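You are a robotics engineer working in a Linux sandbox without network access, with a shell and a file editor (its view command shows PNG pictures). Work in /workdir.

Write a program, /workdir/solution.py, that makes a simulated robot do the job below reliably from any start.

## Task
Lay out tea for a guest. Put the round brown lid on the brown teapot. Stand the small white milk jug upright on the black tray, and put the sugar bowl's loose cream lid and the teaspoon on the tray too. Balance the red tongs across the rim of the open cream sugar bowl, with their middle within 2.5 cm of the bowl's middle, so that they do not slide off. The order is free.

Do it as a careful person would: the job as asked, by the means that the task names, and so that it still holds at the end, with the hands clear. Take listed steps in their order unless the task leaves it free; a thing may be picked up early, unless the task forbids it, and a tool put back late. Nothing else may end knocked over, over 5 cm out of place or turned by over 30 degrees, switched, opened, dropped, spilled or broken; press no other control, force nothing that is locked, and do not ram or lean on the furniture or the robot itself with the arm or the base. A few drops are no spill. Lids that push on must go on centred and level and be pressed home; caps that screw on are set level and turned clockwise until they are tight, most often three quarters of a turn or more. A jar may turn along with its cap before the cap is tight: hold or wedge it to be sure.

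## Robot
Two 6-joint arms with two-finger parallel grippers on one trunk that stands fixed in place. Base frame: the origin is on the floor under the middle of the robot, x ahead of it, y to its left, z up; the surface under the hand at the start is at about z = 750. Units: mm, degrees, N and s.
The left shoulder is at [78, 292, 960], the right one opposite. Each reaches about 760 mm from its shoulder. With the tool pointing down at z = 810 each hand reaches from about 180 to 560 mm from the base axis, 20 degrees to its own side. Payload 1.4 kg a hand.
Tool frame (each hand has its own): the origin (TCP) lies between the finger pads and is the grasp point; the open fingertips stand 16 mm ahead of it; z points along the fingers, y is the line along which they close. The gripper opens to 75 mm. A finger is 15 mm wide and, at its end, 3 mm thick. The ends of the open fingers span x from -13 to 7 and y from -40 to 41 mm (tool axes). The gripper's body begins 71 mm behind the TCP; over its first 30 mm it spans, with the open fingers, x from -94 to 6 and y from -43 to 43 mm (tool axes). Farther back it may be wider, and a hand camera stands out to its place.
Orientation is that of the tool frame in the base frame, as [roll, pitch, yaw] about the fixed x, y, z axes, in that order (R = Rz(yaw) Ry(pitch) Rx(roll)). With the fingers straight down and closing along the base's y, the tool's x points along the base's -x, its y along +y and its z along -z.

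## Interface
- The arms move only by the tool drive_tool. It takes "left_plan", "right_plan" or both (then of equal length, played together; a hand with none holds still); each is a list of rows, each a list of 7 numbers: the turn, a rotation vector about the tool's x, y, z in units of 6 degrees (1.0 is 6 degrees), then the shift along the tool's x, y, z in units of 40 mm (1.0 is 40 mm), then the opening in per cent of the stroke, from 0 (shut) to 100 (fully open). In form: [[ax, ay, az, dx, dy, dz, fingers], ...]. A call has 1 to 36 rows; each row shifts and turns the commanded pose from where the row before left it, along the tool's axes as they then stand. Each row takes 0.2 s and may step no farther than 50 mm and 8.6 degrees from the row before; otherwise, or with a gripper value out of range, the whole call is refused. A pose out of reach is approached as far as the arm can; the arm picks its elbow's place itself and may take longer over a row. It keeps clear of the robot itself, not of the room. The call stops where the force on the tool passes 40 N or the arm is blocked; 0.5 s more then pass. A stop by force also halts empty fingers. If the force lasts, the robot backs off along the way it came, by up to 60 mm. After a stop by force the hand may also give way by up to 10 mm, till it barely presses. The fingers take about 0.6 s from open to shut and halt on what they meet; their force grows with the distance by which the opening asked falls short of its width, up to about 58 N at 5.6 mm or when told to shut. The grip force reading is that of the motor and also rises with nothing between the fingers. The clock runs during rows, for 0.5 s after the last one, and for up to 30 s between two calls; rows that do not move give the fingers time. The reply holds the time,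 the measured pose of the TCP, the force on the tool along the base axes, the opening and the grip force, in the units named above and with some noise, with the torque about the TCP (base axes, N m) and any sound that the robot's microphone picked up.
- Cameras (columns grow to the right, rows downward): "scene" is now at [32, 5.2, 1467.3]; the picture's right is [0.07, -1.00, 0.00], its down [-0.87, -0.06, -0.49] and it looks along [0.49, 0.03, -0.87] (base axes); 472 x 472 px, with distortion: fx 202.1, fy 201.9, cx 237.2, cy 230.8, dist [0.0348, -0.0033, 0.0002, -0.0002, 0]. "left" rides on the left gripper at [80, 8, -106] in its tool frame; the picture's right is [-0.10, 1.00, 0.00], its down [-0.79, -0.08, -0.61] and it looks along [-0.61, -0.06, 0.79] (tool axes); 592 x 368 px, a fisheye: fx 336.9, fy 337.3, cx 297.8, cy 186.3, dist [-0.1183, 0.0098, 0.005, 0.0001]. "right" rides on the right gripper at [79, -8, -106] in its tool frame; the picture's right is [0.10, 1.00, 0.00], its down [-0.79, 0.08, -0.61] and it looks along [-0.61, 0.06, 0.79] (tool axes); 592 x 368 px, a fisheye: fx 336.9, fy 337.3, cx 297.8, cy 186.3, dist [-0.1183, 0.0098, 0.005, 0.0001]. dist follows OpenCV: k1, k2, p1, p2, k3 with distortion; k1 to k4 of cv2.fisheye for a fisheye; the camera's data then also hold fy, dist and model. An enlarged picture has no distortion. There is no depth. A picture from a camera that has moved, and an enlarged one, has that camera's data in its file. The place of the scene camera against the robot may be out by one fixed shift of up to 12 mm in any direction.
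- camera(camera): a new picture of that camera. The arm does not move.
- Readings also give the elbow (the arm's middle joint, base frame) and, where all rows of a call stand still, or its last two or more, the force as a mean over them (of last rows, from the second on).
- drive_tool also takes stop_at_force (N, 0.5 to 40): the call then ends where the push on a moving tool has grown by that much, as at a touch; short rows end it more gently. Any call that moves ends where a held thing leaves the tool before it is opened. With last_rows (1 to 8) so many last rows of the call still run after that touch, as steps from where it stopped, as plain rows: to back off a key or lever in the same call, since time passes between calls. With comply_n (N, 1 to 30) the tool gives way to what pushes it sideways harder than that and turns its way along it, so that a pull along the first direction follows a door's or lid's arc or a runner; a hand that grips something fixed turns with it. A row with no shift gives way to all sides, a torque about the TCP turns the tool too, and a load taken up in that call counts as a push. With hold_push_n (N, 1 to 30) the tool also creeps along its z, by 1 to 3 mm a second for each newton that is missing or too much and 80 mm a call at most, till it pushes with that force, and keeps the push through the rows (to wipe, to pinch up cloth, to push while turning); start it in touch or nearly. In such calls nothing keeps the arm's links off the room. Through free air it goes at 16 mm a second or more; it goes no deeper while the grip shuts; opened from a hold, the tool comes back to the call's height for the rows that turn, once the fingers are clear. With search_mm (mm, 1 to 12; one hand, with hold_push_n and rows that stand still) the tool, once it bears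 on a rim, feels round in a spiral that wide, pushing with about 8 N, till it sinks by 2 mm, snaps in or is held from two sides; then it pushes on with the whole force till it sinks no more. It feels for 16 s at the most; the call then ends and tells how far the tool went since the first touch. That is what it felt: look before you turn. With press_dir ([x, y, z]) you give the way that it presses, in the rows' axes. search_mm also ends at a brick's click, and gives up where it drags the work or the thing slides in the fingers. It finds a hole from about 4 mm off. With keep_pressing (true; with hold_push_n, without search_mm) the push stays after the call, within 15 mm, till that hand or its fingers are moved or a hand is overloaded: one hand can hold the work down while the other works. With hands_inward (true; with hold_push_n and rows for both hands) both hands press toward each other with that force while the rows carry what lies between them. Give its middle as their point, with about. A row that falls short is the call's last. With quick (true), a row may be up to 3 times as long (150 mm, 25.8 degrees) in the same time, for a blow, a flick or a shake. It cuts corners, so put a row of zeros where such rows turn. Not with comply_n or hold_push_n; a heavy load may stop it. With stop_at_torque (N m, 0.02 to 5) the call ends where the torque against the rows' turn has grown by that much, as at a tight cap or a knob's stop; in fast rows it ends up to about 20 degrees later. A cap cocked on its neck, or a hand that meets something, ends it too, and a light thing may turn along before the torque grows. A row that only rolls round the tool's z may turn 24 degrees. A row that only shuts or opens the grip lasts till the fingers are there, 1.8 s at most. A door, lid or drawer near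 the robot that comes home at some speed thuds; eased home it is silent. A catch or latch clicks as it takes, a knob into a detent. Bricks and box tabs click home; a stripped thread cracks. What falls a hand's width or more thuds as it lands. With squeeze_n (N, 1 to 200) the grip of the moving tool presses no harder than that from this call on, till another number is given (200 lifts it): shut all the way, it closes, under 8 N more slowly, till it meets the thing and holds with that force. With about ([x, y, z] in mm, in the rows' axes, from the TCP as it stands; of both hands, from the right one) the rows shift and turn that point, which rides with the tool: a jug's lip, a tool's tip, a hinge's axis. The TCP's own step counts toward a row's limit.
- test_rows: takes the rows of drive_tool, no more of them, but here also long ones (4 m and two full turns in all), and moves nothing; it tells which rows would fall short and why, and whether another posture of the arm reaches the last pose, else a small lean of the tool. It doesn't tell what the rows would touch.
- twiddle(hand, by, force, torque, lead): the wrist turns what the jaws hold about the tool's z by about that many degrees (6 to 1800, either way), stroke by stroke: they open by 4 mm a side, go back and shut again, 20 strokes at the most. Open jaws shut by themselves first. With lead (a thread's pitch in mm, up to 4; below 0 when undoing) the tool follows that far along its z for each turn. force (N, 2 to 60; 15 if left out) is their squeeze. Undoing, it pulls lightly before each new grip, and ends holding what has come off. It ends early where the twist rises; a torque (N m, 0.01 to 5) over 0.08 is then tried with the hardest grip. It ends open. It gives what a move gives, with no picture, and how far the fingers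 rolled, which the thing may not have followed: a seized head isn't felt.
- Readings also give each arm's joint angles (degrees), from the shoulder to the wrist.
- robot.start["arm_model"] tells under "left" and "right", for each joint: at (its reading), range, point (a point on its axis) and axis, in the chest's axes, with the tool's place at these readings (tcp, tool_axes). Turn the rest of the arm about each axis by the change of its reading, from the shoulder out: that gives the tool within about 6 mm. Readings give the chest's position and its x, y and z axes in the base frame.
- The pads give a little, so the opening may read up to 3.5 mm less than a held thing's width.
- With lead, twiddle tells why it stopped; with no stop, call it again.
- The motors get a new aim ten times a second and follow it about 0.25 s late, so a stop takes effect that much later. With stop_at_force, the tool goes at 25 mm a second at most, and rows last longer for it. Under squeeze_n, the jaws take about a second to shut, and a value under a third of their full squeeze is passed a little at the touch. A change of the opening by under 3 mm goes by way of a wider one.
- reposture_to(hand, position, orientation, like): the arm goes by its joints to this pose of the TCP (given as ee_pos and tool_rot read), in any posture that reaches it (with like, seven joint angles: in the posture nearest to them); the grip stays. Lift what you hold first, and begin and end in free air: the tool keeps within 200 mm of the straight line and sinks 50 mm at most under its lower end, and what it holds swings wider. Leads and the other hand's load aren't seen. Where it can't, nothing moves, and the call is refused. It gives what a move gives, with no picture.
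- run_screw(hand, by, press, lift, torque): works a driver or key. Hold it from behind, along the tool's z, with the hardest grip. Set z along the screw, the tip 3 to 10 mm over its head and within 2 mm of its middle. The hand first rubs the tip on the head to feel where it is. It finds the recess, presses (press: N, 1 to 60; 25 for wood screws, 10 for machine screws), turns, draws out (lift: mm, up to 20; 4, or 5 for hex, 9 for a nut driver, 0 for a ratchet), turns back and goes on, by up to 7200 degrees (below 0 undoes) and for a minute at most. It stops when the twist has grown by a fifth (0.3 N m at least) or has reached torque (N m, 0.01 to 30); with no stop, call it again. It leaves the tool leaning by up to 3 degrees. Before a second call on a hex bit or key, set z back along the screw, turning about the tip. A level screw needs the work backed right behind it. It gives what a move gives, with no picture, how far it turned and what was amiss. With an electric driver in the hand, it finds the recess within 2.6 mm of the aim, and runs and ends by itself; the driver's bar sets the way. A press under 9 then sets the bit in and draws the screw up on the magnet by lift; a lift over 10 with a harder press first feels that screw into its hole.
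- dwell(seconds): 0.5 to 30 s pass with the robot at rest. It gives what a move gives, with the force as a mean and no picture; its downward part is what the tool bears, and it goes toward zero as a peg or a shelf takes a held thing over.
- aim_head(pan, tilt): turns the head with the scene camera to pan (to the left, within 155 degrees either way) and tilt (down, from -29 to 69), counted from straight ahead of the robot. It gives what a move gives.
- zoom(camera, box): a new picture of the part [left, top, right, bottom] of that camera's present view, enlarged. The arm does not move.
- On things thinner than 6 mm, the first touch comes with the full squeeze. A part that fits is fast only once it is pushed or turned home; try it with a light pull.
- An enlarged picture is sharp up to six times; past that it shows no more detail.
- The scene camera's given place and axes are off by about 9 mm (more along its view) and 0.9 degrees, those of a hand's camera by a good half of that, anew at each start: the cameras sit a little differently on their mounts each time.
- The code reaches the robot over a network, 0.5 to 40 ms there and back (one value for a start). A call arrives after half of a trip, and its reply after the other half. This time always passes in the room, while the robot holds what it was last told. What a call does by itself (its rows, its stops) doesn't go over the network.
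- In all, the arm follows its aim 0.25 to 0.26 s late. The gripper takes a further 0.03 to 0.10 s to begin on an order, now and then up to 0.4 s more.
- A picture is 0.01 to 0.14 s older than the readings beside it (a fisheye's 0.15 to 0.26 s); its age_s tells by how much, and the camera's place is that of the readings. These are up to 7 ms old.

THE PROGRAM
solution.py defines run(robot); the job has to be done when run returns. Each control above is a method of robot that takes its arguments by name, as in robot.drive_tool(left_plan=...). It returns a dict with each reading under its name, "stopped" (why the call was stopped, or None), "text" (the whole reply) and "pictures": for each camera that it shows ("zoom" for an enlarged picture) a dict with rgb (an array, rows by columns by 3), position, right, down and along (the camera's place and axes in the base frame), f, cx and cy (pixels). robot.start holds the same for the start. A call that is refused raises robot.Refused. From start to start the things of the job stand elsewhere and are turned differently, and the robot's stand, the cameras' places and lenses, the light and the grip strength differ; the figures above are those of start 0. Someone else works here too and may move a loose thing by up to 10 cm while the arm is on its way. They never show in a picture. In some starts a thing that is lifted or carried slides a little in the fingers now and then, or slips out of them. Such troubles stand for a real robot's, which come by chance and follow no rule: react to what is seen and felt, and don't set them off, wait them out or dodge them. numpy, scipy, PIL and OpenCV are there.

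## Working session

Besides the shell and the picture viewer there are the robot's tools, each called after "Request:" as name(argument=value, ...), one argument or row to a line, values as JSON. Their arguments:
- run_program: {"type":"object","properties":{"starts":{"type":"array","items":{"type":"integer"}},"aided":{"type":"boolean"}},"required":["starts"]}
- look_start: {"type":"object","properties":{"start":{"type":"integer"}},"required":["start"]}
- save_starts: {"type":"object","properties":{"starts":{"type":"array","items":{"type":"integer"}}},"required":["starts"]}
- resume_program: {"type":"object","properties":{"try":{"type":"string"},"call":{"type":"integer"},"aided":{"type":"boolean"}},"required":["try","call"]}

Start 0 reads:
time_s: 0.0
left_ee_pos: [281.8, 180.5, 1027.6]
left_tool_rot: [179.7, 0.3, 179.8]
left_wrist_force: [-0.1, 1.1, -0.1]
left_torque: [0.0, -0.01, 0.0]
left_finger_gap: 75.0
left_gripper_force: 0.0
left_joint angles: [24.4, 4.9, 0.0, 88.6, 86.4, 90.4, 24.2]
left_elbow: [99.2, 282.2, 1223.2]
right_ee_pos: [320.0, -99.6, 976.5]
right_tool_rot: [179.8, 0.7, -179.9]
right_wrist_force: [0.1, -0.2, 0.4]
right_torque: [0.04, -0.01, 0.0]
right_finger_gap: 75.0
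right_gripper_force: 0.0
right_joint angles: [33.5, 19.8, 0.0, 82.0, 77.6, 90.2, 33.4]
right_elbow: [150.9, -240.1, 1207.9]
chest position: [0.0, 0.1, 960.0]
chest axes: [[1.0, -0.0002, 0.0], [0.0002, 1.0, 0.0], [0.0, 0.0, 1.0]]
head pan, tilt: [3.8, 60.6]
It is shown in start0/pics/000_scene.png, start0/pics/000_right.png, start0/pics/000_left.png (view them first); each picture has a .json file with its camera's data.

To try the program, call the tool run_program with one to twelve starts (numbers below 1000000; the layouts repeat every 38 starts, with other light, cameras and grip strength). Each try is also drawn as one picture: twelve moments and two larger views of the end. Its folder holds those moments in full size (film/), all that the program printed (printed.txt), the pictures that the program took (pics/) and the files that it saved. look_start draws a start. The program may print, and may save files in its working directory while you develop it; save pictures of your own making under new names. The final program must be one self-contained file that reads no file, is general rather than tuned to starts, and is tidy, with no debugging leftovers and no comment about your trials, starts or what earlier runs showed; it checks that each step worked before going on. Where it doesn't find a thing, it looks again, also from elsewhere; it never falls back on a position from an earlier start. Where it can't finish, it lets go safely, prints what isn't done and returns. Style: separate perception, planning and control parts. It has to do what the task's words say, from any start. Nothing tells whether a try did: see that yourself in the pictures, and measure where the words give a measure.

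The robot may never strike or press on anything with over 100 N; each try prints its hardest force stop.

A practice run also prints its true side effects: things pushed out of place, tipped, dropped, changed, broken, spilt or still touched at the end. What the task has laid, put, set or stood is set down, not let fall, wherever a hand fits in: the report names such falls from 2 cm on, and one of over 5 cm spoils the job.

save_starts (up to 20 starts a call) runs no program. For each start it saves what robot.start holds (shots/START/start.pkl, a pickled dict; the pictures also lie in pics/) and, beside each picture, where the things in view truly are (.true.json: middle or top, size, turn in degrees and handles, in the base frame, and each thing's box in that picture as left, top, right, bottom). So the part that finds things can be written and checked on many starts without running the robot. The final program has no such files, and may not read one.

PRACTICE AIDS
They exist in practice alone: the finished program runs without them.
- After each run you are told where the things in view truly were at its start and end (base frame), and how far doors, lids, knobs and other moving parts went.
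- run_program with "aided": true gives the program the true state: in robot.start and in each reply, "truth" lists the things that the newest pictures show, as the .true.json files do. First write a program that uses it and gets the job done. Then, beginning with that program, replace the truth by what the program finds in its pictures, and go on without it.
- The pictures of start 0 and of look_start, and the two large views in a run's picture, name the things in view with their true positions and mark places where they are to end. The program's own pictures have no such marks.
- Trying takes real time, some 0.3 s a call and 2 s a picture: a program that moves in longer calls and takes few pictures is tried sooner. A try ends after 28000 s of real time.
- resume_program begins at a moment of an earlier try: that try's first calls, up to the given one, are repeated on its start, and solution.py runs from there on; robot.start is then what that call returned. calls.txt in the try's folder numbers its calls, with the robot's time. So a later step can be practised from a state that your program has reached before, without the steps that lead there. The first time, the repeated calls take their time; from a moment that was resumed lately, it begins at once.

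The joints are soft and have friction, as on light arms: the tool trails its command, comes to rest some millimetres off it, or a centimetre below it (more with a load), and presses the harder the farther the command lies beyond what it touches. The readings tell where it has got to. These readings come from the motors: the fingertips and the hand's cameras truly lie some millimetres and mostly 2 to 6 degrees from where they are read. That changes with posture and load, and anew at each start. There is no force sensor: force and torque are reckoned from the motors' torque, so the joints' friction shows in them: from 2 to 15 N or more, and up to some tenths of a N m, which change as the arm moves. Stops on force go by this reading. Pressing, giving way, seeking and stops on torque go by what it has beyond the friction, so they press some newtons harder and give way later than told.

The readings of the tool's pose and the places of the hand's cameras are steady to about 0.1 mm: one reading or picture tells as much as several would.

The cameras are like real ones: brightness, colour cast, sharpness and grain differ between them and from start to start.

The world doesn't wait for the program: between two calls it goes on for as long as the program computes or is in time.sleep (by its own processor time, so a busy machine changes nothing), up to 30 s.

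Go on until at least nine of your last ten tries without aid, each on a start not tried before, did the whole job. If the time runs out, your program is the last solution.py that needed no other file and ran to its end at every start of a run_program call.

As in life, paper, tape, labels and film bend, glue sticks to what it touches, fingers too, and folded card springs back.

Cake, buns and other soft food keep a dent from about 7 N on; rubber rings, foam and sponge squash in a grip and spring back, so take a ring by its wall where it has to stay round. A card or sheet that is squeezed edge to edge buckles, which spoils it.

```bash
cd /workdir; ls -laR . | head -50; cat start0/pics/*.json; nproc; python3 -c "import cv2, scipy, numpy; print(cv2.__version__, scipy.__version__, numpy.__version__)"; python3 --version; pip list 2>/dev/null
```

```text
.:
total 16
drwxr-xr-x  4 agent agent 4096 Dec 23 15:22 .
drwxr-xr-x 22 root  root  4096 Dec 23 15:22 ..
drwxr-xr-x  2 agent agent 4096 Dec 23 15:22 pics
drwxr-xr-x  3 agent agent 4096 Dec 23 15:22 start0

./pics:
total 8
drwxr-xr-x 2 agent agent 4096 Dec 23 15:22 .
drwxr-xr-x 4 agent agent 4096 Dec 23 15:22 ..

./start0:
total 12
drwxr-xr-x 3 agent agent 4096 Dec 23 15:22 .
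drwxr-xr-x 4 agent agent 4096 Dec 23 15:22 ..
drwxr-xr-x 2 agent agent 4096 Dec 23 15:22 pics

./start0/pics:
total 932
drwxr-xr-x 2 agent agent   4096 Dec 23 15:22 .
drwxr-xr-x 3 agent agent   4096 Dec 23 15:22 ..
-rw-r--r-- 1 agent agent    272 Jan  1  1970 000_left.json
-rw-r--r-- 1 agent agent 301396 Jan  1  1970 000_left.png
-rw-r--r-- 1 agent agent    271 Jan  1  1970 000_right.json
-rw-r--r-- 1 agent agent 284861 Jan  1  1970 000_right.png
-rw-r--r-- 1 agent agent    270 Jan  1  1970 000_scene.json
-rw-r--r-- 1 agent agent 342149 Jan  1  1970 000_scene.png
{"position": [201.4, 189.0, 1133.2], "right": [0.1011, 0.9949, 0.0048], "down": [0.7825, -0.0826, 0.6171], "along": [0.6143, -0.0587, -0.7868], "f": 336.9, "cx": 297.8, "cy": 186.3, "fy": 337.3, "dist": [-0.1183, 0.0098, 0.005, 0.0001], "model": "fisheye", "age_s": 0.172}{"position": [239.0, -107.5, 1082.3], "right": [-0.0993, 0.995, 0.0025], "down": [0.7785, 0.0761, 0.6231], "along": [0.6198, 0.0638, -0.7822], "f": 336.9, "cx": 297.8, "cy": 186.3, "fy": 337.3, "dist": [-0.1183, 0.0098, 0.005, 0.0001], "model": "fisheye", "age_s": 0.226}{"position": [32.0, 5.2, 1467.3], "right": [0.0665, -0.9978, 0.0], "down": [-0.8692, -0.0579, -0.4911], "along": [0.49, 0.0327, -0.8711], "f": 202.1, "cx": 237.2, "cy": 230.8, "fy": 201.9, "dist": [0.0348, -0.0033, 0.0002, -0.0002, 0], "model": "radial", "age_s": 0.055}2
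4.12.0 1.16.1 2.3.5
Python 3.13.15
```

View /workdir/start0/pics/000_scene.png

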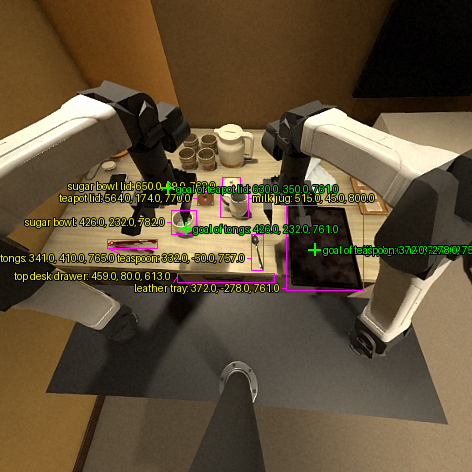

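View /workdir/start0/pics/000_right.png

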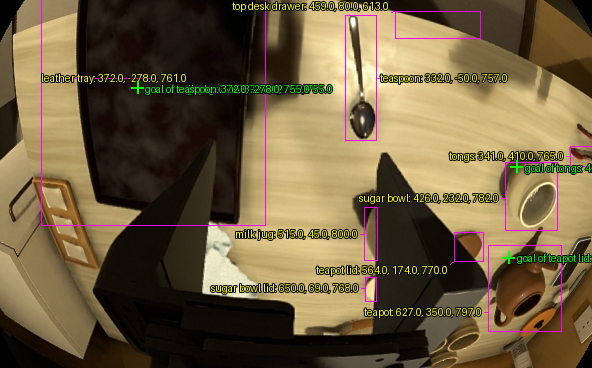

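View /workdir/start0/pics/000_left.png

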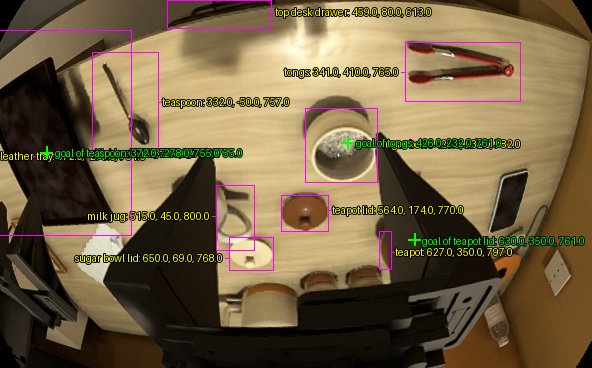

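Request:
save_starts(
  starts=[0,1,2,3,4,5,6,7,8,9,10,11,12,13,14,15,16,17,18,19],
)

```text
shots/0: start.pkl, pics/000_scene.true.json, pics/000_right.true.json, pics/000_left.true.json
shots/1: start.pkl, pics/000_scene.true.json, pics/000_right.true.json, pics/000_left.true.json
shots/2: start.pkl, pics/000_scene.true.json, pics/000_right.true.json, pics/000_left.true.json
shots/3: start.pkl, pics/000_scene.true.json, pics/000_right.true.json, pics/000_left.true.json
shots/4: start.pkl, pics/000_scene.true.json, pics/000_right.true.json, pics/000_left.true.json
shots/5: start.pkl, pics/000_scene.true.json, pics/000_right.true.json, pics/000_left.true.json
shots/6: start.pkl, pics/000_scene.true.json, pics/000_right.true.json, pics/000_left.true.json
shots/7: start.pkl, pics/000_scene.true.json, pics/000_right.true.json, pics/000_left.true.json
shots/8: start.pkl, pics/000_scene.true.json, pics/000_right.true.json, pics/000_left.true.json
shots/9: start.pkl, pics/000_scene.true.json, pics/000_right.true.json, pics/000_left.true.json
shots/10: start.pkl, pics/000_scene.true.json, pics/000_right.true.json, pics/000_left.true.json
shots/11: start.pkl, pics/000_scene.true.json, pics/000_right.true.json, pics/000_left.true.json
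shots/12: start.pkl, pics/000_scene.true.json, pics/000_right.true.json, pics/000_left.true.json
shots/13: start.pkl, pics/000_scene.true.json, pics/000_right.true.json, pics/000_left.true.json
shots/14: start.pkl, pics/000_scene.true.json, pics/000_right.true.json, pics/000_left.true.json
shots/15: start.pkl, pics/000_scene.true.json, pics/000_right.true.json, pics/000_left.true.json
shots/16: start.pkl, pics/000_scene.true.json, pics/000_right.true.json, pics/000_left.true.json
shots/17: start.pkl, pics/000_scene.true.json, pics/000_right.true.json, pics/000_left.true.json
shots/18: start.pkl, pics/000_scene.true.json, pics/000_right.true.json, pics/000_left.true.json
shots/19: start.pkl, pics/000_scene.true.json, pics/000_right.true.json, pics/000_left.true.json
```

Request:
look_start(
  start=1,
)

```text
time_s: 0.0
left_ee_pos: [243.9, 483.9, 974.6]
left_tool_rot: [179.5, -0.2, -179.9]
left_wrist_force: [0.5, 0.0, 0.9]
left_torque: [0.02, -0.02, -0.02]
left_finger_gap: 75.0
left_gripper_force: 0.0
left_joint angles: [-38.6, 4.3, 0.0, 101.4, 74.1, 90.5, -38.5]
left_elbow: [91.2, 324.8, 1222.9]
right_ee_pos: [312.5, -118.7, 975.6]
right_tool_rot: [-179.9, 0.4, -179.8]
right_wrist_force: [-0.1, -0.1, -0.7]
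right_torque: [0.0, 0.0, -0.02]
right_finger_gap: 75.0
right_gripper_force: 0.1
right_joint angles: [31.6, 16.4, 0.0, 86.7, 76.6, 90.3, 31.4]
right_elbow: [139.8, -251.1, 1213.0]
chest position: [0.0, -0.1, 960.0]
chest axes: [[1.0, -0.0002, 0.0], [0.0002, 1.0, 0.0], [0.0, 0.0, 1.0]]
head pan, tilt: [-2.9, 63.6]
pictures: runs/002_start1/pics/000_scene.png, runs/002_start1/pics/000_right.png, runs/002_start1/pics/000_left.png
```

Request:
save_starts(
  starts=[20,21,22,23,24,25,26,27,28,29,30,31,32,33,34,35,36,37],
)

```text
shots/20: start.pkl, pics/000_scene.true.json, pics/000_right.true.json, pics/000_left.true.json
shots/21: start.pkl, pics/000_scene.true.json, pics/000_right.true.json, pics/000_left.true.json
shots/22: start.pkl, pics/000_scene.true.json, pics/000_right.true.json, pics/000_left.true.json
shots/23: start.pkl, pics/000_scene.true.json, pics/000_right.true.json, pics/000_left.true.json
shots/24: start.pkl, pics/000_scene.true.json, pics/000_right.true.json, pics/000_left.true.json
shots/25: start.pkl, pics/000_scene.true.json, pics/000_right.true.json, pics/000_left.true.json
shots/26: start.pkl, pics/000_scene.true.json, pics/000_right.true.json, pics/000_left.true.json
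shots/27: start.pkl, pics/000_scene.true.json, pics/000_right.true.json, pics/000_left.true.json
shots/28: start.pkl, pics/000_scene.true.json, pics/000_right.true.json, pics/000_left.true.json
shots/29: start.pkl, pics/000_scene.true.json, pics/000_right.true.json, pics/000_left.true.json
shots/30: start.pkl, pics/000_scene.true.json, pics/000_right.true.json, pics/000_left.true.json
shots/31: start.pkl, pics/000_scene.true.json, pics/000_right.true.json, pics/000_left.true.json
shots/32: start.pkl, pics/000_scene.true.json, pics/000_right.true.json, pics/000_left.true.json
shots/33: start.pkl, pics/000_scene.true.json, pics/000_right.true.json, pics/000_left.true.json
shots/34: start.pkl, pics/000_scene.true.json, pics/000_right.true.json, pics/000_left.true.json
shots/35: start.pkl, pics/000_scene.true.json, pics/000_right.true.json, pics/000_left.true.json
shots/36: start.pkl, pics/000_scene.true.json, pics/000_right.true.json, pics/000_left.true.json
shots/37: start.pkl, pics/000_scene.true.json, pics/000_right.true.json, pics/000_left.true.json
```

```bash
cd /workdir; ls shots/0 shots/0/pics; cat shots/0/pics/000_scene.true.json; echo; cat shots/0/pics/000_left.true.json; echo; python3 -c "
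import pickle, numpy as np
d=pickle.load(open('shots/0/start.pkl','rb'))
def show(d,p=''):
    for k,v in d.items():
        if isinstance(v,dict): print(p,k,':'); show(v,p+'  ')
        elif isinstance(v,np.ndarray): print(p,k,v.shape,v.dtype)
        else: print(p,k,repr(v))
show(d)
"
```

```text
shots/0:
pics
start.pkl

shots/0/pics:
000_left.json
000_left.png
000_left.true.json
000_right.json
000_right.png
000_right.true.json
000_scene.json
000_scene.png
000_scene.true.json
{"time_s": 0.0, "things": [{"name": "teapot lid", "centre": [564.0, 174.0, 770.0], "size": [73.0, 73.0, 40.0], "yaw": 173.0, "tilt": 0, "foot_top_z": [750.0, 790.0], "handles": [[564.0, 174.0, 786.0]], "box": [197, 192, 213, 205]}, {"name": "teapot", "centre": [627.0, 350.0, 797.0], "size": [213.0, 117.0, 94.0], "yaw": 0.0, "tilt": 0, "foot_top_z": [750.0, 844.0], "handles": [[728.0, 350.0, 804.0]]}, {"name": "milk jug", "centre": [515.0, 45.0, 800.0], "size": [115.0, 75.0, 100.0], "yaw": 75.0, "tilt": 0, "foot_top_z": [750.0, 850.0], "handles": [[529.0, 97.0, 814.0]], "box": [220, 190, 248, 217]}, {"name": "tea tray", "top": [372.0, -278.0, 755.0], "size": [310.0, 212.0], "yaw": -1.0}, {"name": "sugar bowl lid", "centre": [650.0, 69.0, 768.0], "size": [78.0, 78.0, 36.0], "yaw": -95.0, "tilt": 0, "foot_top_z": [750.0, 786.0], "handles": [[650.0, 69.0, 782.0]], "box": [222, 177, 240, 191]}, {"name": "teaspoon", "centre": [332.0, -50.0, 757.0], "size": [140.0, 29.0, 14.0], "yaw": 14.0, "tilt": 0, "foot_top_z": [750.0, 764.0], "handles": [[313.0, -55.0, 757.0]], "box": [251, 234, 263, 270]}, {"name": "tongs", "centre": [341.0, 410.0, 765.0], "size": [165.0, 33.0, 30.0], "yaw": -90.0, "tilt": 0, "foot_top_z": [750.0, 780.0], "handles": [[332.0, 427.0, 765.0]], "box": [107, 239, 157, 248]}, {"name": "sugar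 bowl", "centre": [426.0, 232.0, 782.0], "size": [89.0, 89.0, 65.0], "yaw": 124.0, "tilt": 0, "foot_top_z": [750.0, 815.0], "box": [171, 210, 196, 234]}, {"name": "leather tray", "centre": [372.0, -278.0, 761.0], "size": [322.0, 224.0, 22.0], "yaw": -1.0, "tilt": 0, "foot_top_z": [750.0, 771.0], "box": [286, 205, 363, 290]}, {"name": "top desk drawer", "centre": [459.0, 80.0, 613.0], "handles": [[254.0, 80.0, 643.0]], "moves": "slides", "axis": [-1.0, 0.0, 0.0], "now": 0.0, "shut_open": [0.0, 360.0], "box": [177, 273, 274, 282]}]}
{"time_s": 0.0, "things": [{"name": "teapot lid", "centre": [564.0, 174.0, 770.0], "size": [73.0, 73.0, 40.0], "yaw": 173.0, "tilt": 0, "foot_top_z": [750.0, 790.0], "handles": [[564.0, 174.0, 786.0]], "box": [281, 195, 328, 231]}, {"name": "teapot", "centre": [627.0, 350.0, 797.0], "size": [213.0, 117.0, 94.0], "yaw": 0.0, "tilt": 0, "foot_top_z": [750.0, 844.0], "handles": [[728.0, 350.0, 804.0]], "box": [379, 231, 391, 269]}, {"name": "milk jug", "centre": [515.0, 45.0, 800.0], "size": [115.0, 75.0, 100.0], "yaw": 75.0, "tilt": 0, "foot_top_z": [750.0, 850.0], "handles": [[529.0, 97.0, 814.0]], "box": [216, 185, 254, 250]}, {"name": "tea tray", "top": [372.0, -278.0, 755.0], "size": [310.0, 212.0], "yaw": -1.0}, {"name": "sugar bowl lid", "centre": [650.0, 69.0, 768.0], "size": [78.0, 78.0, 36.0], "yaw": -95.0, "tilt": 0, "foot_top_z": [750.0, 786.0], "handles": [[650.0, 69.0, 782.0]], "box": [229, 237, 273, 270]}, {"name": "teaspoon", "centre": [332.0, -50.0, 757.0], "size": [140.0, 29.0, 14.0], "yaw": 14.0, "tilt": 0, "foot_top_z": [750.0, 764.0], "handles": [[313.0, -55.0, 757.0]], "box": [92, 52, 158, 150]}, {"name": "tongs", "centre": [341.0, 410.0, 765.0], "size": [165.0, 33.0, 30.0], "yaw": -90.0, "tilt": 0, "foot_top_z": [750.0, 780.0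], "handles": [[332.0, 427.0, 765.0]], "box": [405, 42, 520, 101]}, {"name": "sugar bowl", "centre": [426.0, 232.0, 782.0], "size": [89.0, 89.0, 65.0], "yaw": 124.0, "tilt": 0, "foot_top_z": [750.0, 815.0], "box": [305, 108, 377, 182]}, {"name": "leather tray", "centre": [372.0, -278.0, 761.0], "size": [322.0, 224.0, 22.0], "yaw": -1.0, "tilt": 0, "foot_top_z": [750.0, 771.0], "box": [-21, 30, 131, 235]}, {"name": "top desk drawer", "centre": [459.0, 80.0, 613.0], "handles": [[254.0, 80.0, 643.0]], "moves": "slides", "axis": [-1.0, 0.0, 0.0], "now": 0.0, "shut_open": [0.0, 360.0], "box": [167, 0, 271, 28]}]}
 stopped None
 text 'time_s: 0.0\nleft_ee_pos: [281.8, 180.5, 1027.6]\nleft_tool_rot: [179.7, 0.3, 179.8]\nleft_wrist_force: [-0.1, 1.1, -0.1]\nleft_torque: [0.0, -0.01, 0.0]\nleft_finger_gap: 75.0\nleft_gripper_force: 0.0\nleft_joint angles: [24.4, 4.9, 0.0, 88.6, 86.4, 90.4, 24.2]\nleft_elbow: [99.2, 282.2, 1223.2]\nright_ee_pos: [320.0, -99.6, 976.5]\nright_tool_rot: [179.8, 0.7, -179.9]\nright_wrist_force: [0.1, -0.2, 0.4]\nright_torque: [0.04, -0.01, 0.0]\nright_finger_gap: 75.0\nright_gripper_force: 0.0\nright_joint angles: [33.5, 19.8, 0.0, 82.0, 77.6, 90.2, 33.4]\nright_elbow: [150.9, -240.1, 1207.9]\nchest position: [0.0, 0.1, 960.0]\nchest axes: [[1.0, -0.0002, 0.0], [0.0002, 1.0, 0.0], [0.0, 0.0, 1.0]]\nhead pan, tilt: [3.8, 60.6]'
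 time_s 0.0
 left_ee_pos [281.8, 180.5, 1027.6]
 left_tool_rot [179.7, 0.3, 179.8]
 left_wrist_force [-0.1, 1.1, -0.1]
 left_torque [0.0, -0.01, 0.0]
 left_finger_gap 75.0
 left_gripper_force 0.0
 left_joint angles [24.4, 4.9, 0.0, 88.6, 86.4, 90.4, 24.2]
 left_elbow [99.2, 282.2, 1223.2]
 right_ee_pos [320.0, -99.6, 976.5]
 right_tool_rot [179.8, 0.7, -179.9]
 right_wrist_force [0.1, -0.2, 0.4]
 right_torque [0.04, -0.01, 0.0]
 right_finger_gap 75.0
 right_gripper_force 0.0
 right_joint angles [33.5, 19.8, 0.0, 82.0, 77.6, 90.2, 33.4]
 right_elbow [150.9, -240.1, 1207.9]
 chest position [0.0, 0.1, 960.0]
 chest axes [[1.0, -0.0002, 0.0], [0.0002, 1.0, 0.0], [0.0, 0.0, 1.0]]
 head pan, tilt [3.8, 60.6]
 pictures :
   scene :
     position (3,) float64
     right (3,) float64
     down (3,) float64
     along (3,) float64
     f 202.1
     cx 237.2
     cy 230.8
     fy 201.9
     dist (5,) float64
     model 'radial'
     age_s 0.055
     rgb (472, 472, 3) uint8
   right :
     position (3,) float64
     right (3,) float64
     down (3,) float64
     along (3,) float64
     f 336.9
     cx 297.8
     cy 186.3
     fy 337.3
     dist (4,) float64
     model 'fisheye'
     age_s 0.226
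     rgb (368, 592, 3) uint8
   left :
     position (3,) float64
     right (3,) float64
     down (3,) float64
     along (3,) float64
     f 336.9
     cx 297.8
     cy 186.3
     fy 337.3
     dist (4,) float64
     model 'fisheye'
     age_s 0.172
     rgb (368, 592, 3) uint8
 arm_model :
   left :
     at [24.43, 4.9, 0.0, 88.58, 86.36, 90.35, 24.24]
     range [[-148.0, 173.0], [-88.0, 118.0], [0.0, 0.0], [2.0, 175.0], [-88.0, 88.0], [2.0, 178.0], [-118.0, 118.0]]
     point [[60.0, 300.0, -40.9], [78.2, 291.7, 0.0], [78.2, 291.7, 0.0], [98.7, 282.4, 263.0], [324.7, 179.7, 308.1], [360.8, 163.3, 234.2], [325.1, 179.8, 198.8]]
     axis [[0.0, 0.0, -1.0], [0.4136, 0.9105, 0.0], [0.0, 0.0, 0.0], [0.4136, 0.9105, 0.0], [0.4136, 0.9105, 0.0], [0.9105, -0.4136, 0.0028], [-0.0051, -0.0044, 1.0]]
     slides [False, False, False, False, False, False, False]
     tcp [281.7, 180.6, 67.5]
     tool_axes [[-1.0, 0.0034, -0.0051], [0.0034, 1.0, 0.0045], [0.0051, 0.0044, -1.0]]
   right :
     at [33.53, 19.76, 0.0, 81.97, 77.57, 90.18, 33.41]
     range [[-148.0, 173.0], [-88.0, 118.0], [0.0, 0.0], [2.0, 175.0], [-88.0, 88.0], [2.0, 178.0], [-118.0, 118.0]]
     point [[60.0, -300.0, -40.9], [76.7, -288.9, 0.0], [76.7, -288.9, 0.0], [151.0, -239.6, 248.5], [361.2, -100.4, 257.4], [394.9, -78.1, 183.9], [362.4, -99.7, 148.1]]
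     axis [[0.0, 0.0, 1.0], [-0.5524, 0.8336, 0.0], [0.0, 0.0, 0.0], [-0.5524, 0.8336, 0.0], [-0.5524, 0.8336, 0.0], [-0.8335, -0.5524, -0.0123], [0.012, 0.0042, -0.9999]]
     slides [False, False, False, False, False, False, False]
     tcp [320.0, -99.3, 16.6]
     tool_axes [[-0.9999, -0.0021, -0.012], [-0.0021, 1.0, 0.0042], [0.012, 0.0042, -0.9999]]
```

```bash
cd /workdir; mkdir -p dev v; cat > dev/truth.py <<'EOF'
import json,glob,pickle,numpy as np
def truth(s):
    out={}
    for c in ('scene','left','right'):
        for t in json.load(open(f'/workdir/shots/{s}/pics/000_{c}.true.json'))['things']:
            out.setdefault(t['name'],t)
    return out
def start(s): return pickle.load(open(f'/workdir/shots/{s}/start.pkl','rb'))
EOF
python3 -c "
import sys; sys.path.insert(0,'dev')
from truth import *
names=set()
for s in range(38):
    T=truth(s); d=start(s)
    names|=set(T)
    r=f'{s:2d} '
    for n in ['teapot lid','teapot','milk jug','sugar bowl lid','teaspoon','tongs','sugar bowl','leather tray']:
        if n in T: t=T[n]; r+='| %4d %4d %4d '%(t['centre'][0],t['centre'][1],t['yaw'])
        else: r+='|      none      '
    print(r)
print(names)
for n in names:
    print(n, set((tuple(truth(s)[n].get('size',[])), tuple(truth(s)[n].get('foot_top_z',[]))) for s in range(38) if n in truth(s)))
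for s in range(38):
    d=start(s); print(s,d['left_ee_pos'],d['right_ee_pos'],d['head pan, tilt'],d['chest position'], truth(s).get('top desk drawer',{}).get('centre'), d['pictures']['scene']['f'], d['pictures']['left']['f'],d['pictures']['right']['f'], d['pictures']['scene']['rgb'].shape, d['pictures']['left']['rgb'].shape)
"

```

```text
 0 |  564  174  173 |  627  350    0 |  515   45   75 |  650   69  -95 |  332  -50   14 |  341  410  -90 |  426  232  124 |  372 -278   -1 
 1 |  594  215   63 |  636  390  -94 |  571  -52  175 |  530   67 -153 |  325  -16  -54 |  451  282  -90 |  295  130    0 |  410 -270  -90 
 2 |  569  174   92 |  537  357  -48 |  558  -60    0 |  576   59  -18 |  377  -30  147 |  325  305  -90 |  364   96  119 |  410 -270  -90 
 3 |  552  225   73 |  679  453  180 |  558  -60    0 |  567  121   11 |  400   59  -12 |  346  349  -90 |  429  190  102 |  410 -270  -90 
 4 |  543  207  -59 |  584  436  -60 |  558  -10    0 |  579   92  -21 |  397   38  168 |  384  453  -90 |  327  227  -96 |  377 -231  -92 
 5 |  541  201  142 |  666  439  172 |  499  -25 -100 |  624   41  -13 |  295  -35 -133 |  389  434  -90 |  337  131   69 |  410 -270  -90 
 6 |  548  118  101 |  603  380  -94 |  558  -60    0 |  661   59  -21 |  451   78  -68 |  471  301  -90 |  313  125  150 |  340 -292   94 
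 7 |  502  160  -60 |  590  328 -176 |  586 -112   93 |  623  120  124 |  314  -35   -2 |  343  251  -90 |  292   64  113 |  350 -253  -82 
 8 |  510  230  -90 |  577  383   -8 |  524  -26  137 |  563  126   35 |  310   97   -8 |  354  441  -90 |  311  226  149 |  410 -270  -90 
 9 |  540  182 -170 |  491  370   79 |  520  -45    0 |  533   70   97 |  263  -32  -24 |  357  326  -90 |  345  115   41 |  360 -270  -90 
10 |  576  179  115 |  577  350    0 |  538  -68   94 |  535   68  -79 |  404   21   93 |  379  464  -90 |  312  206    9 |  332 -256   97 
11 |  560  196    8 |  577  350    0 |  562  -59  -14 |  552   86   95 |  247   47  -49 |  394  277  -90 |  417  127  173 |  290 -322   88 
12 |  512  322  -48 |  704  439   -6 |  545  -44   -2 |  643   61  -82 |  336  -37  144 |  372  368  -90 |  327  174  158 |  410 -270  -90 
13 |  522  265 -160 |  643  306   90 |  608  -60  -47 |  645  116 -139 |  410  -54 -100 |  444  329  -90 |  391  135  -16 |  410 -320  -90 
14 |  617  255  -20 |  633  432   86 |  572   -1   -7 |  520  143  -76 |  369   -4  -18 |  389  379  -90 |  357  185  -68 |  410 -220  -90 
15 |  665  198   -1 |  582  364   24 |  676   44  -58 |  548  103   -5 |  372   -6    9 |  411  440  -90 |  355  156  -51 |  404 -222  -92 
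16 |  629  251   94 |  677  400    0 |  663  -42  176 |  636   74  -26 |  405   71  -14 |  508  385  -90 |  448  232 -109 |  430 -178  -74 
17 |  575  227 -176 |  677  350    0 |  608  -60    0 |  591   34   85 |  461   38    6 |  389  338  -90 |  454  131  162 |  402 -271   85 
18 |  519  299 -106 |  640  386   90 |  574  -77  -90 |  648   77  159 |  348   33 -108 |  453  439  -90 |  354  252  169 |  340 -266  -88 
19 |  532  199  -72 |  562  456  -94 |  508  -10    0 |  555   95  177 |  227   86  111 |  403  393  -90 |  310  332 -161 |  360 -220  -90 
20 |  572  275   55 |  627  400    0 |  600  -13   -5 |  550   96  165 |  302   26   20 |  402  530  -90 |  379  210  -52 |  410 -220  -90 
21 |  522  122  -20 |  641  298   91 |  558 -110    0 |  634    5  -54 |  392  -20  168 |  414  349  -90 |  381   79 -161 |  410 -320  -90 
22 |  497  118 -131 |  634  381    4 |  551 -110  -17 |  597    2  -88 |  408    3  176 |  425  359  -90 |  340  109 -131 |  343 -316   95 
23 |  622  204  -22 |  619  395  -99 |  558  -60    0 |  555   46  -10 |  296   54  114 |  450  293  -90 |  295  300   36 |  410 -270  -90 
24 |  486  228 -121 |  492  454  -98 |  508  -10    0 |  521  102  128 |  285    5 -170 |  370  361  -90 |  309  200   62 |  360 -220  -90 
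25 |  575  212 -132 |  626  425  177 |  558  -60    0 |  655   36    7 |  406   70   42 |  441  260  -90 |  329  249 -122 |  410 -270  -90 
26 |  519  232  -79 |  689  479 -168 |  630  -21  -31 |  626  115 -132 |  398   11    8 |  515  422  -90 |  288  183  -96 |  410 -220  -90 
27 |  631  217 -135 |  627  350    0 |  558  -60    0 |  550   63   58 |  450   37  100 |  444  301  -90 |  351  109   22 |  379 -252  178 
28 |  601  252   20 |  573  442   94 |  607  -27  -90 |  669   91  -88 |  322   89   93 |  452  424  -90 |  416  168   56 |  410 -220  -90 
29 |  540  210 -110 |  533  416    5 |  577  -11   -2 |  535   94 -163 |  346   40  154 |  369  482  -90 |  282  253   90 |  360 -270  -90 
30 |  519  156  -78 |  484  363   29 |  508 -110    0 |  515    2   75 |  281  -55  -75 |  327  368  -90 |  316  150   84 |  360 -320  -90 
31 |  497  289  -99 |  636  264  -94 |  493  -50  174 |  629  -73  -32 |  471   78   80 |  366  420  -90 |  297  210    3 |  410 -270  -90 
32 |  452  129   -5 |  577  350    0 |  510  -93 -178 |  495   16 -165 |  383   -8   57 |  349  417  -90 |  264  243  -80 |  297 -272   84 
33 |  643  282  -13 |  710  479  -10 |  608  -10    0 |  706  108  139 |  447  -51   17 |  553  276  -90 |  473  135   99 |  415 -266   93 
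34 |  566  141 -125 |  632  341  -83 |  576  -42   22 |  687  109  120 |  385  -77   41 |  345  250  -90 |  386   61  155 |  400 -335   85 
35 |  488  180  164 |  517  401  -82 |  532   -9 -109 |  602  127  148 |  363   15 -133 |  293  427  -90 |  248  263  -79 |  336 -271  -90 
36 |  548  226   -8 |  596  405  -94 |  600   53 -132 |  689  197  155 |  324   56  -75 |  403  445  -90 |  409  242 -130 |  476 -190   90 
37 |  538  165  165 |  590  364  -61 |  558  -60    0 |  524   50   59 |  369   -9 -170 |  448  353  -90 |  354   96   67 |  353 -233  -84 
{'mobile phone', 'milk jug', 'stoneware cup', 'top desk drawer', 'teaspoon', 'sugar bowl', 'tongs', 'teapot', 'tea tray', 'teapot lid', 'sugar bowl lid', 'cleaning cloth', 'kettle lid', 'leather tray'}
mobile phone {((76.0, 156.0, 10.0), (750.0, 760.0))}
milk jug {((115.0, 75.0, 100.0), (750.0, 850.0))}
stoneware cup {((75.0, 77.0, 71.0), (750.0, 821.0))}
top desk drawer {((), ())}
teaspoon {((140.0, 29.0, 14.0), (750.0, 764.0))}
sugar bowl {((89.0, 89.0, 65.0), (750.0, 815.0))}
tongs {((165.0, 33.0, 30.0), (750.0, 780.0))}
teapot {((213.0, 117.0, 94.0), (750.0, 844.0))}
tea tray {((310.0, 212.0), ())}
teapot lid {((73.0, 73.0, 40.0), (750.0, 790.0))}
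sugar bowl lid {((78.0, 78.0, 36.0), (750.0, 786.0))}
cleaning cloth {((), ())}
kettle lid {((), ())}
leather tray {((322.0, 224.0, 22.0), (750.0, 771.0))}
0 [281.8, 180.5, 1027.6] [320.0, -99.6, 976.5] [3.8, 60.6] [0.0, 0.1, 960.0] [459.0, 80.0, 613.0] 202.1 336.9 336.9 (472, 472, 3) (368, 592, 3)
1 [243.9, 483.9, 974.6] [312.5, -118.7, 975.6] [-2.9, 63.6] [0.0, -0.1, 960.0] [459.0, 80.0, 613.0] 227.5 336.9 336.9 (472, 472, 3) (368, 592, 3)
2 [247.0, 482.3, 1000.6] [318.6, -101.7, 975.8] [2.7, 53.4] [-0.0, -0.1, 959.8] [459.0, 80.0, 613.0] 204.1 336.9 336.9 (472, 472, 3) (368, 592, 3)
3 [314.2, 236.7, 974.8] [266.6, -52.1, 997.9] [0.5, 50.6] [0.0, 0.2, 960.0] [459.0, 80.0, 613.0] 207.9 336.9 336.9 (472, 472, 3) (368, 592, 3)
4 [292.7, 260.7, 975.5] [271.8, -32.4, 975.9] [8.4, 62.6] [-0.2, 0.1, 960.1] [459.0, 130.0, 613.0] 219.4 336.9 336.9 (472, 472, 3) (368, 592, 3)
5 [325.1, 224.8, 1001.6] [317.7, -105.1, 976.1] [2.6, 52.9] [0.0, -0.2, 960.1] [459.0, 80.0, 613.0] 203.3 336.9 336.9 (472, 472, 3) (368, 592, 3)
6 [294.6, 157.6, 975.4] [266.4, -59.8, 1000.9] [-6.7, 53.3] [0.1, 0.0, 960.1] [459.0, 80.0, 613.0] 173.9 336.9 336.9 (472, 472, 3) (368, 592, 3)
7 [250.1, 474.0, 1020.2] [257.1, -93.3, 998.8] [0.4, 57.8] [0.1, 0.0, 960.0] None 176.3 336.9 336.9 (472, 472, 3) (368, 592, 3)
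8 [216.2, 499.5, 1016.7] [271.0, -22.4, 976.0] [6.0, 65.9] [-0.1, 0.0, 960.2] [459.0, 80.0, 613.0] 225.2 336.9 336.9 (472, 472, 3) (368, 592, 3)
9 [242.4, 485.1, 972.8] [315.2, -111.5, 976.2] [3.6, 56.9] [0.1, -0.1, 960.0] [409.0, 80.0, 613.0] 186.6 336.9 336.9 (472, 472, 3) (368, 592, 3)
10 [316.3, 235.6, 975.0] [268.3, -54.3, 975.3] [5.5, 58.7] [0.1, -0.1, 959.9] [409.0, 80.0, 613.0] 213.5 336.9 336.9 (472, 472, 3) (368, 592, 3)
11 [339.3, 202.3, 975.2] [263.3, -71.6, 975.4] [-7.5, 64.8] [-0.1, -0.0, 959.8] [409.0, 80.0, 613.0] 173.3 336.9 336.9 (472, 472, 3) (368, 592, 3)
12 [231.3, 498.6, 973.8] [266.2, -61.6, 975.4] [-1.1, 51.3] [0.0, 0.1, 959.9] [459.0, 80.0, 613.0] 233.6 336.9 336.9 (472, 472, 3) (368, 592, 3)
13 [247.2, 479.1, 973.8] [259.2, -81.1, 1020.3] [-3.1, 54.3] [-0.1, 0.0, 960.0] None 227.1 336.9 336.9 (472, 472, 3) (368, 592, 3)
14 [339.3, 277.1, 975.1] [267.2, -50.4, 976.1] [1.8, 50.7] [0.1, 0.1, 959.9] [459.0, 130.0, 613.0] 177.1 336.9 336.9 (472, 472, 3) (368, 592, 3)
15 [335.9, 205.6, 975.4] [265.0, -68.3, 975.2] [5.3, 52.8] [-0.2, 0.1, 960.0] [509.0, 80.0, 613.0] 239.6 336.9 336.9 (472, 472, 3) (368, 592, 3)
16 [321.6, 230.7, 1030.9] [267.1, -62.2, 976.3] [0.9, 51.1] [0.0, 0.1, 960.0] None 211.6 336.9 336.9 (472, 472, 3) (368, 592, 3)
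17 [323.2, 230.5, 975.1] [268.0, -55.2, 975.4] [-1.0, 65.4] [-0.1, 0.0, 959.9] [509.0, 80.0, 613.0] 201.8 336.9 336.9 (472, 472, 3) (368, 592, 3)
18 [224.8, 502.5, 975.0] [269.6, -36.1, 976.1] [3.6, 64.4] [-0.0, -0.1, 960.1] [459.0, 80.0, 613.0] 199.9 336.9 336.9 (472, 472, 3) (368, 592, 3)
19 [295.2, 257.7, 975.7] [270.9, -40.3, 975.7] [5.6, 63.1] [-0.1, -0.0, 960.2] [409.0, 130.0, 613.0] 226.1 336.9 336.9 (472, 472, 3) (368, 592, 3)
20 [317.2, 233.5, 1026.1] [269.7, -35.2, 976.0] [8.8, 63.3] [-0.1, -0.1, 960.1] [459.0, 130.0, 613.0] 206.0 336.9 336.9 (472, 472, 3) (368, 592, 3)
21 [258.1, 467.2, 973.8] [300.4, -143.7, 1017.9] [-2.2, 52.1] [0.1, 0.1, 960.0] None 204.9 336.9 336.9 (472, 472, 3) (368, 592, 3)
22 [252.0, 474.6, 1007.5] [307.8, -128.8, 975.6] [-5.7, 61.4] [-0.0, -0.1, 959.9] [409.0, 30.0, 613.0] 184.0 336.9 336.9 (472, 472, 3) (368, 592, 3)
23 [336.5, 205.0, 975.4] [263.0, -71.8, 1008.1] [-1.1, 60.0] [-0.2, -0.0, 960.1] [459.0, 80.0, 613.0] 243.6 336.9 336.9 (472, 472, 3) (368, 592, 3)
24 [217.3, 508.0, 974.6] [272.6, -17.2, 977.4] [2.3, 67.8] [0.1, -0.1, 960.0] [409.0, 130.0, 613.0] 216.6 336.9 336.9 (472, 472, 3) (368, 592, 3)
25 [332.1, 217.3, 975.5] [264.4, -72.8, 975.9] [-3.5, 59.7] [0.0, 0.1, 960.0] [459.0, 80.0, 613.0] 227.7 336.9 336.9 (472, 472, 3) (368, 592, 3)
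26 [357.7, 262.7, 975.5] [267.3, -69.3, 1022.6] [0.0, 64.2] [-0.1, -0.1, 960.0] [459.0, 130.0, 613.0] 200.3 336.9 336.9 (472, 472, 3) (368, 592, 3)
27 [240.5, 487.2, 1030.7] [250.6, -101.6, 1019.6] [-0.1, 57.1] [-0.0, -0.1, 959.9] None 220.9 336.9 336.9 (472, 472, 3) (368, 592, 3)
28 [362.3, 236.5, 975.8] [267.6, -48.0, 976.7] [4.5, 56.1] [0.0, 0.1, 960.0] [459.0, 130.0, 613.0] 188.8 336.9 336.9 (472, 472, 3) (368, 592, 3)
29 [300.1, 255.0, 1006.6] [271.4, -30.8, 976.0] [5.9, 53.9] [-0.2, -0.0, 960.1] [409.0, 80.0, 613.0] 224.1 336.9 336.9 (472, 472, 3) (368, 592, 3)
30 [252.5, 476.1, 974.1] [258.7, -89.1, 1005.6] [-1.5, 62.1] [0.0, 0.0, 960.1] [409.0, 30.0, 613.0] 216.6 336.9 336.9 (472, 472, 3) (368, 592, 3)
31 [236.4, 490.9, 1001.4] [264.3, -69.6, 975.1] [3.7, 56.7] [-0.0, -0.1, 960.1] [459.0, 80.0, 613.0] 205.5 336.9 336.9 (472, 472, 3) (368, 592, 3)
32 [325.1, 226.6, 975.3] [314.3, -109.4, 976.0] [1.7, 67.4] [-0.2, 0.0, 960.1] [409.0, 80.0, 613.0] 227.4 336.9 336.9 (472, 472, 3) (368, 592, 3)
33 [237.9, 491.7, 974.6] [267.6, -50.5, 976.3] [-0.5, 54.4] [0.1, 0.2, 960.0] None 211.3 336.9 336.9 (472, 472, 3) (368, 592, 3)
34 [258.5, 469.4, 974.0] [302.6, -137.6, 1020.3] [-8.2, 60.2] [0.1, 0.1, 960.0] None 194.1 336.9 336.9 (472, 472, 3) (368, 592, 3)
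35 [354.0, 226.3, 975.4] [272.0, -31.2, 998.5] [6.5, 61.2] [-0.0, -0.0, 960.1] [409.0, 80.0, 613.0] 233.7 336.9 336.9 (472, 472, 3) (368, 592, 3)
36 [301.2, 256.3, 975.2] [272.0, -16.4, 975.8] [11.0, 61.3] [0.1, 0.0, 959.9] [509.0, 130.0, 613.0] 215.7 336.9 336.9 (472, 472, 3) (368, 592, 3)
37 [241.5, 486.4, 974.1] [264.7, -67.5, 975.8] [1.7, 58.4] [0.1, -0.0, 960.0] [459.0, 80.0, 613.0] 200.5 336.9 336.9 (472, 472, 3) (368, 592, 3)
```

```bash
cd /workdir; python3 -c "
import sys; sys.path.insert(0,'dev')
from truth import *
import cv2
for k in range(3):
    ims=[start(s)['pictures']['scene']['rgb'][60:330] for s in range(12*k,12*k+12)]
    im=np.vstack([np.hstack(ims[i*3:i*3+3]) for i in range(4)])
    cv2.imwrite(f'v/scenes{k}.png',im[:,:,::-1])
"

```

```text
(no output)
```

View /workdir/v/scenes0.png

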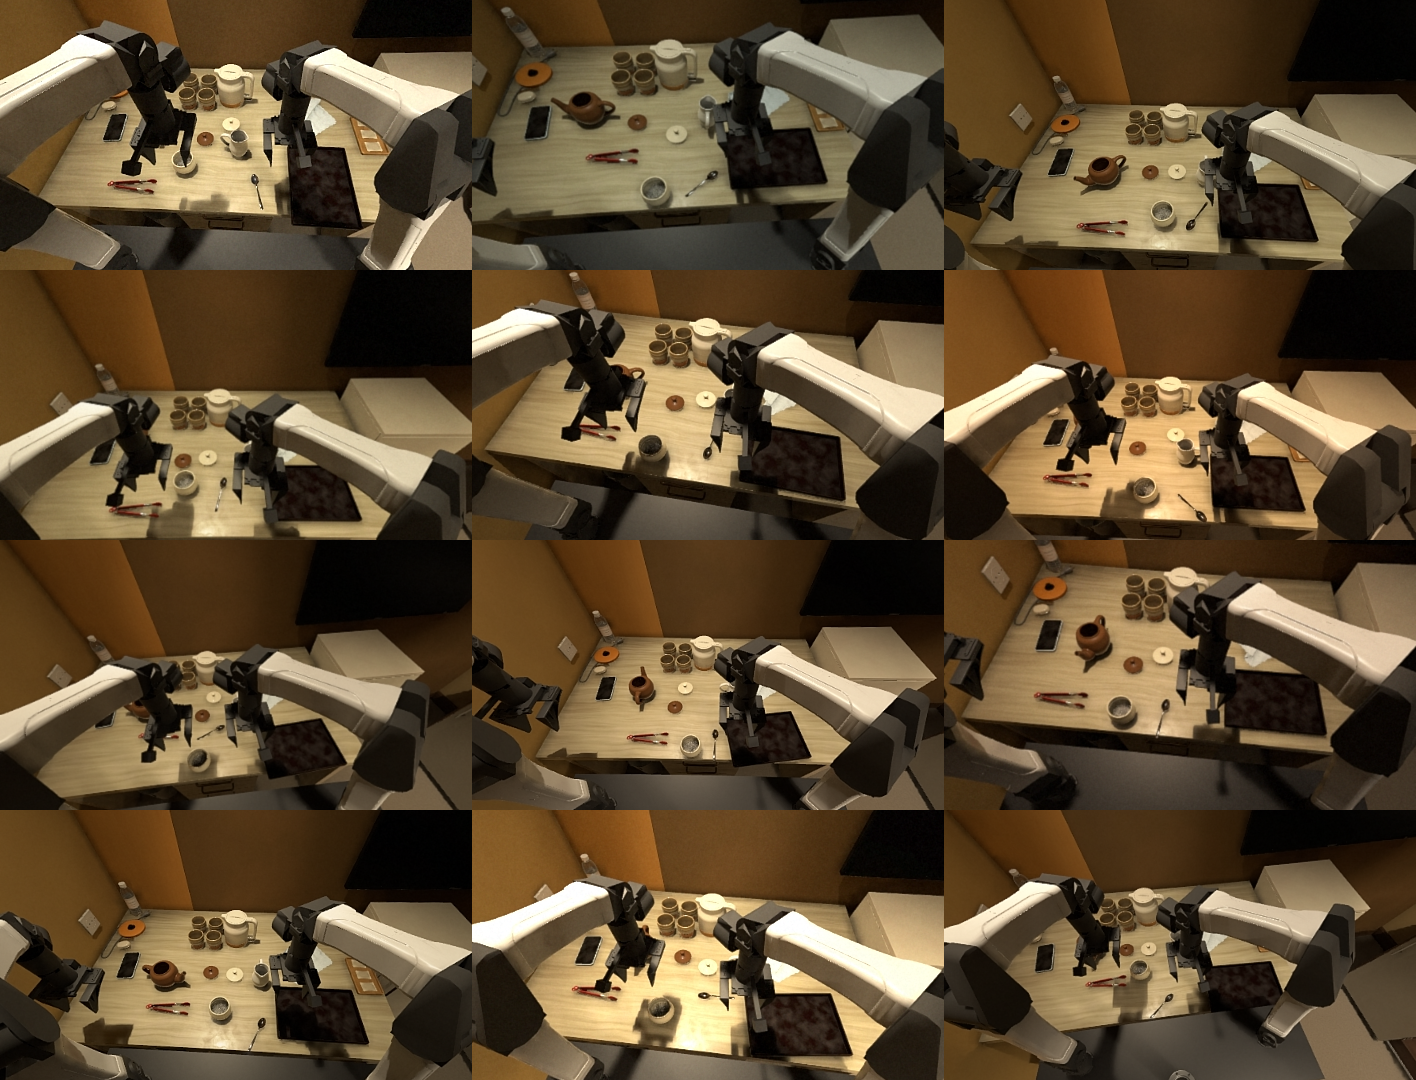

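```bash
cd /workdir; cat > dev/base0.py <<'EOF'
import numpy as np, cv2, pickle, time
from scipy.spatial.transform import Rotation as Rot
def rpy(a): return Rot.from_euler('xyz',a,degrees=True).as_matrix()
def down(yaw=0,pitch=0):
    return Rot.from_euler('z',yaw,degrees=True).as_matrix()@Rot.from_euler('y',-pitch,degrees=True).as_matrix()@np.diag([-1.,1,-1])
def project(c,P):
    P=np.atleast_2d(P)-c['position']
    x,y,z=P@c['right'],P@c['down'],P@c['along']
    if c.get('model')=='fisheye':
        r=np.hypot(x,y);t=np.arctan2(r,z);k=c['dist']
        s=t*(1+k[0]*t**2+k[1]*t**4+k[2]*t**6+k[3]*t**8)/np.maximum(r,1e-9);u,v=x*s,y*s
    else:
        u,v=x/z,y/z
        if c.get('dist') is not None:
            k=c['dist'];r2=u*u+v*v;s=1+k[0]*r2+k[1]*r2*r2+k[4]*r2**3
            u,v=u*s+2*k[2]*u*v+k[3]*(r2+2*u*u),v*s+k[2]*(r2+2*v*v)+2*k[3]*u*v
    return np.c_[c['cx']+c['f']*u,c['cy']+c.get('fy',c['f'])*v]
class R:
    def __init__(s,robot):
        s.r=robot; s.last=robot.start; s.log=[]
        s.cmd={h:(np.array(robot.start[h+'_ee_pos']),rpy(robot.start[h+'_tool_rot'])) for h in('left','right')}
        s.g={h:robot.start[h+'_finger_gap']/.75 for h in s.cmd}
    def rows(s,h,p,Rm,g=None,step=40,n=None):
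        p0,R0=s.cmd[h]; rv=Rot.from_matrix(R0.T@Rm).as_rotvec()
        n=n or int(max(1,np.ceil(np.linalg.norm(p-p0)/step),np.ceil(np.degrees(np.linalg.norm(rv))/7)))
        if g is not None: s.g[h]=g
        out=[];Rc=R0
        for i in range(n):
            out.append([*map(float,np.degrees(rv)/n/6),*map(float,Rc.T@(p-p0)/n/40),float(s.g[h])]); Rc=Rc@Rot.from_rotvec(rv/n).as_matrix()
        s.cmd[h]=(np.array(p,float),Rm)
        return out
    def move(s,h,p,Rm,g=None,step=40,tag='',**kw):
        r=s.r.drive_tool(**{h+'_plan':s.rows(h,np.array(p,float),Rm,g,step)},**kw); s.last=r
        e=np.array(r[h+'_ee_pos'])-p; er=np.degrees(Rot.from_matrix(rpy(r[h+'_tool_rot'])@Rm.T).as_rotvec())
        print(tag,h,'t',r['time_s'],'cmd',np.round(p,1),'err',e.round(1),er.round(1),'F',r[h+'_wrist_force'],'q',r[h+'_joint angles'],r['stopped'],list(r['pictures']))
        s.keep(tag,r); return r
    def keep(s,tag,r):
        d={k:v for k,v in r.items() if k!='pictures'}; d['pictures']={k:dict(v) for k,v in r.get('pictures',{}).items()}
        s.log.append((tag,d)); return r
    def zoom(s,cam,c,P,rad,tag):
        u=project(c,P)[0]; w=rad*c['f']/np.linalg.norm(P-c['position'])
        return s.keep(tag,s.r.zoom(camera=cam,box=[float(u[0]-w),float(u[1]-w),float(u[0]+w),float(u[1]+w)]))
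    def save(s): pickle.dump(s.log,open('log.pkl','wb'))
EOF
cat > dev/e1.py <<'EOF'
def run(robot):
    s=R(robot)
    print(type(robot.start['pictures']), robot.start.keys())
    T={t['name']:t for t in (robot.start['truth']['things'] if isinstance(robot.start['truth'],dict) else robot.start['truth'])}
    print(robot.start['truth'])
    t=time.time()
    r=s.move('right',[220,-480,1000],down(-45),tag='park'); print(time.time()-t); print(r['text'])
    r=s.move('left',[220,480,1000],down(45),tag='park')
    t=time.time()
    r=s.keep('head',robot.aim_head(pan=10,tilt=55)); print(r['text'],list(r['pictures']),time.time()-t)
    t=time.time()
    r=s.keep('scene',robot.camera(camera='scene')); print(r['text'],time.time()-t)
    c=r['pictures']['scene']
    T={t['name']:t for t in (r['truth']['things'] if isinstance(r['truth'],dict) else r['truth'])}
    for n in ['teapot lid','teapot','milk jug','sugar bowl lid','teaspoon','tongs','sugar bowl','leather tray']:
        t=time.time()
        r=s.zoom('scene',c,np.array(T[n]['centre']),220 if 'tray' in n else 120,n); print(time.time()-t, {k:(v if k!='rgb' else v.shape) for k,v in r['pictures']['zoom'].items()})
    print(r['text'])
    for p in (60,-60):
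        s.keep('head',robot.aim_head(pan=p,tilt=35)); s.keep('scene',robot.camera(camera='scene'))
    s.keep('head',robot.aim_head(pan=0,tilt=55))
    s.move('left',[350,300,950],down(0,0),tag='a')
    s.move('left',[350,300,950],down(0,0),tag='a')
    s.move('left',[352,300,950],down(0,0),tag='a')
    s.move('left',[354,300,950],down(0,0),tag='a')
    s.move('left',[356,300,950],down(0,0),tag='a')
    s.move('left',[358,300,950],down(0,0),tag='a')
    s.move('left',[358,300,948],down(0,0),tag='a')
    s.move('left',[358,300,946],down(0,0),tag='a')
    s.move('left',[358,300,944],down(0,0),tag='a')
    s.move('left',[500,300,950],down(0,45),tag='a')
    s.save()
EOF
cat dev/base0.py dev/e1.py > solution.py
```

```text
(no output)
```

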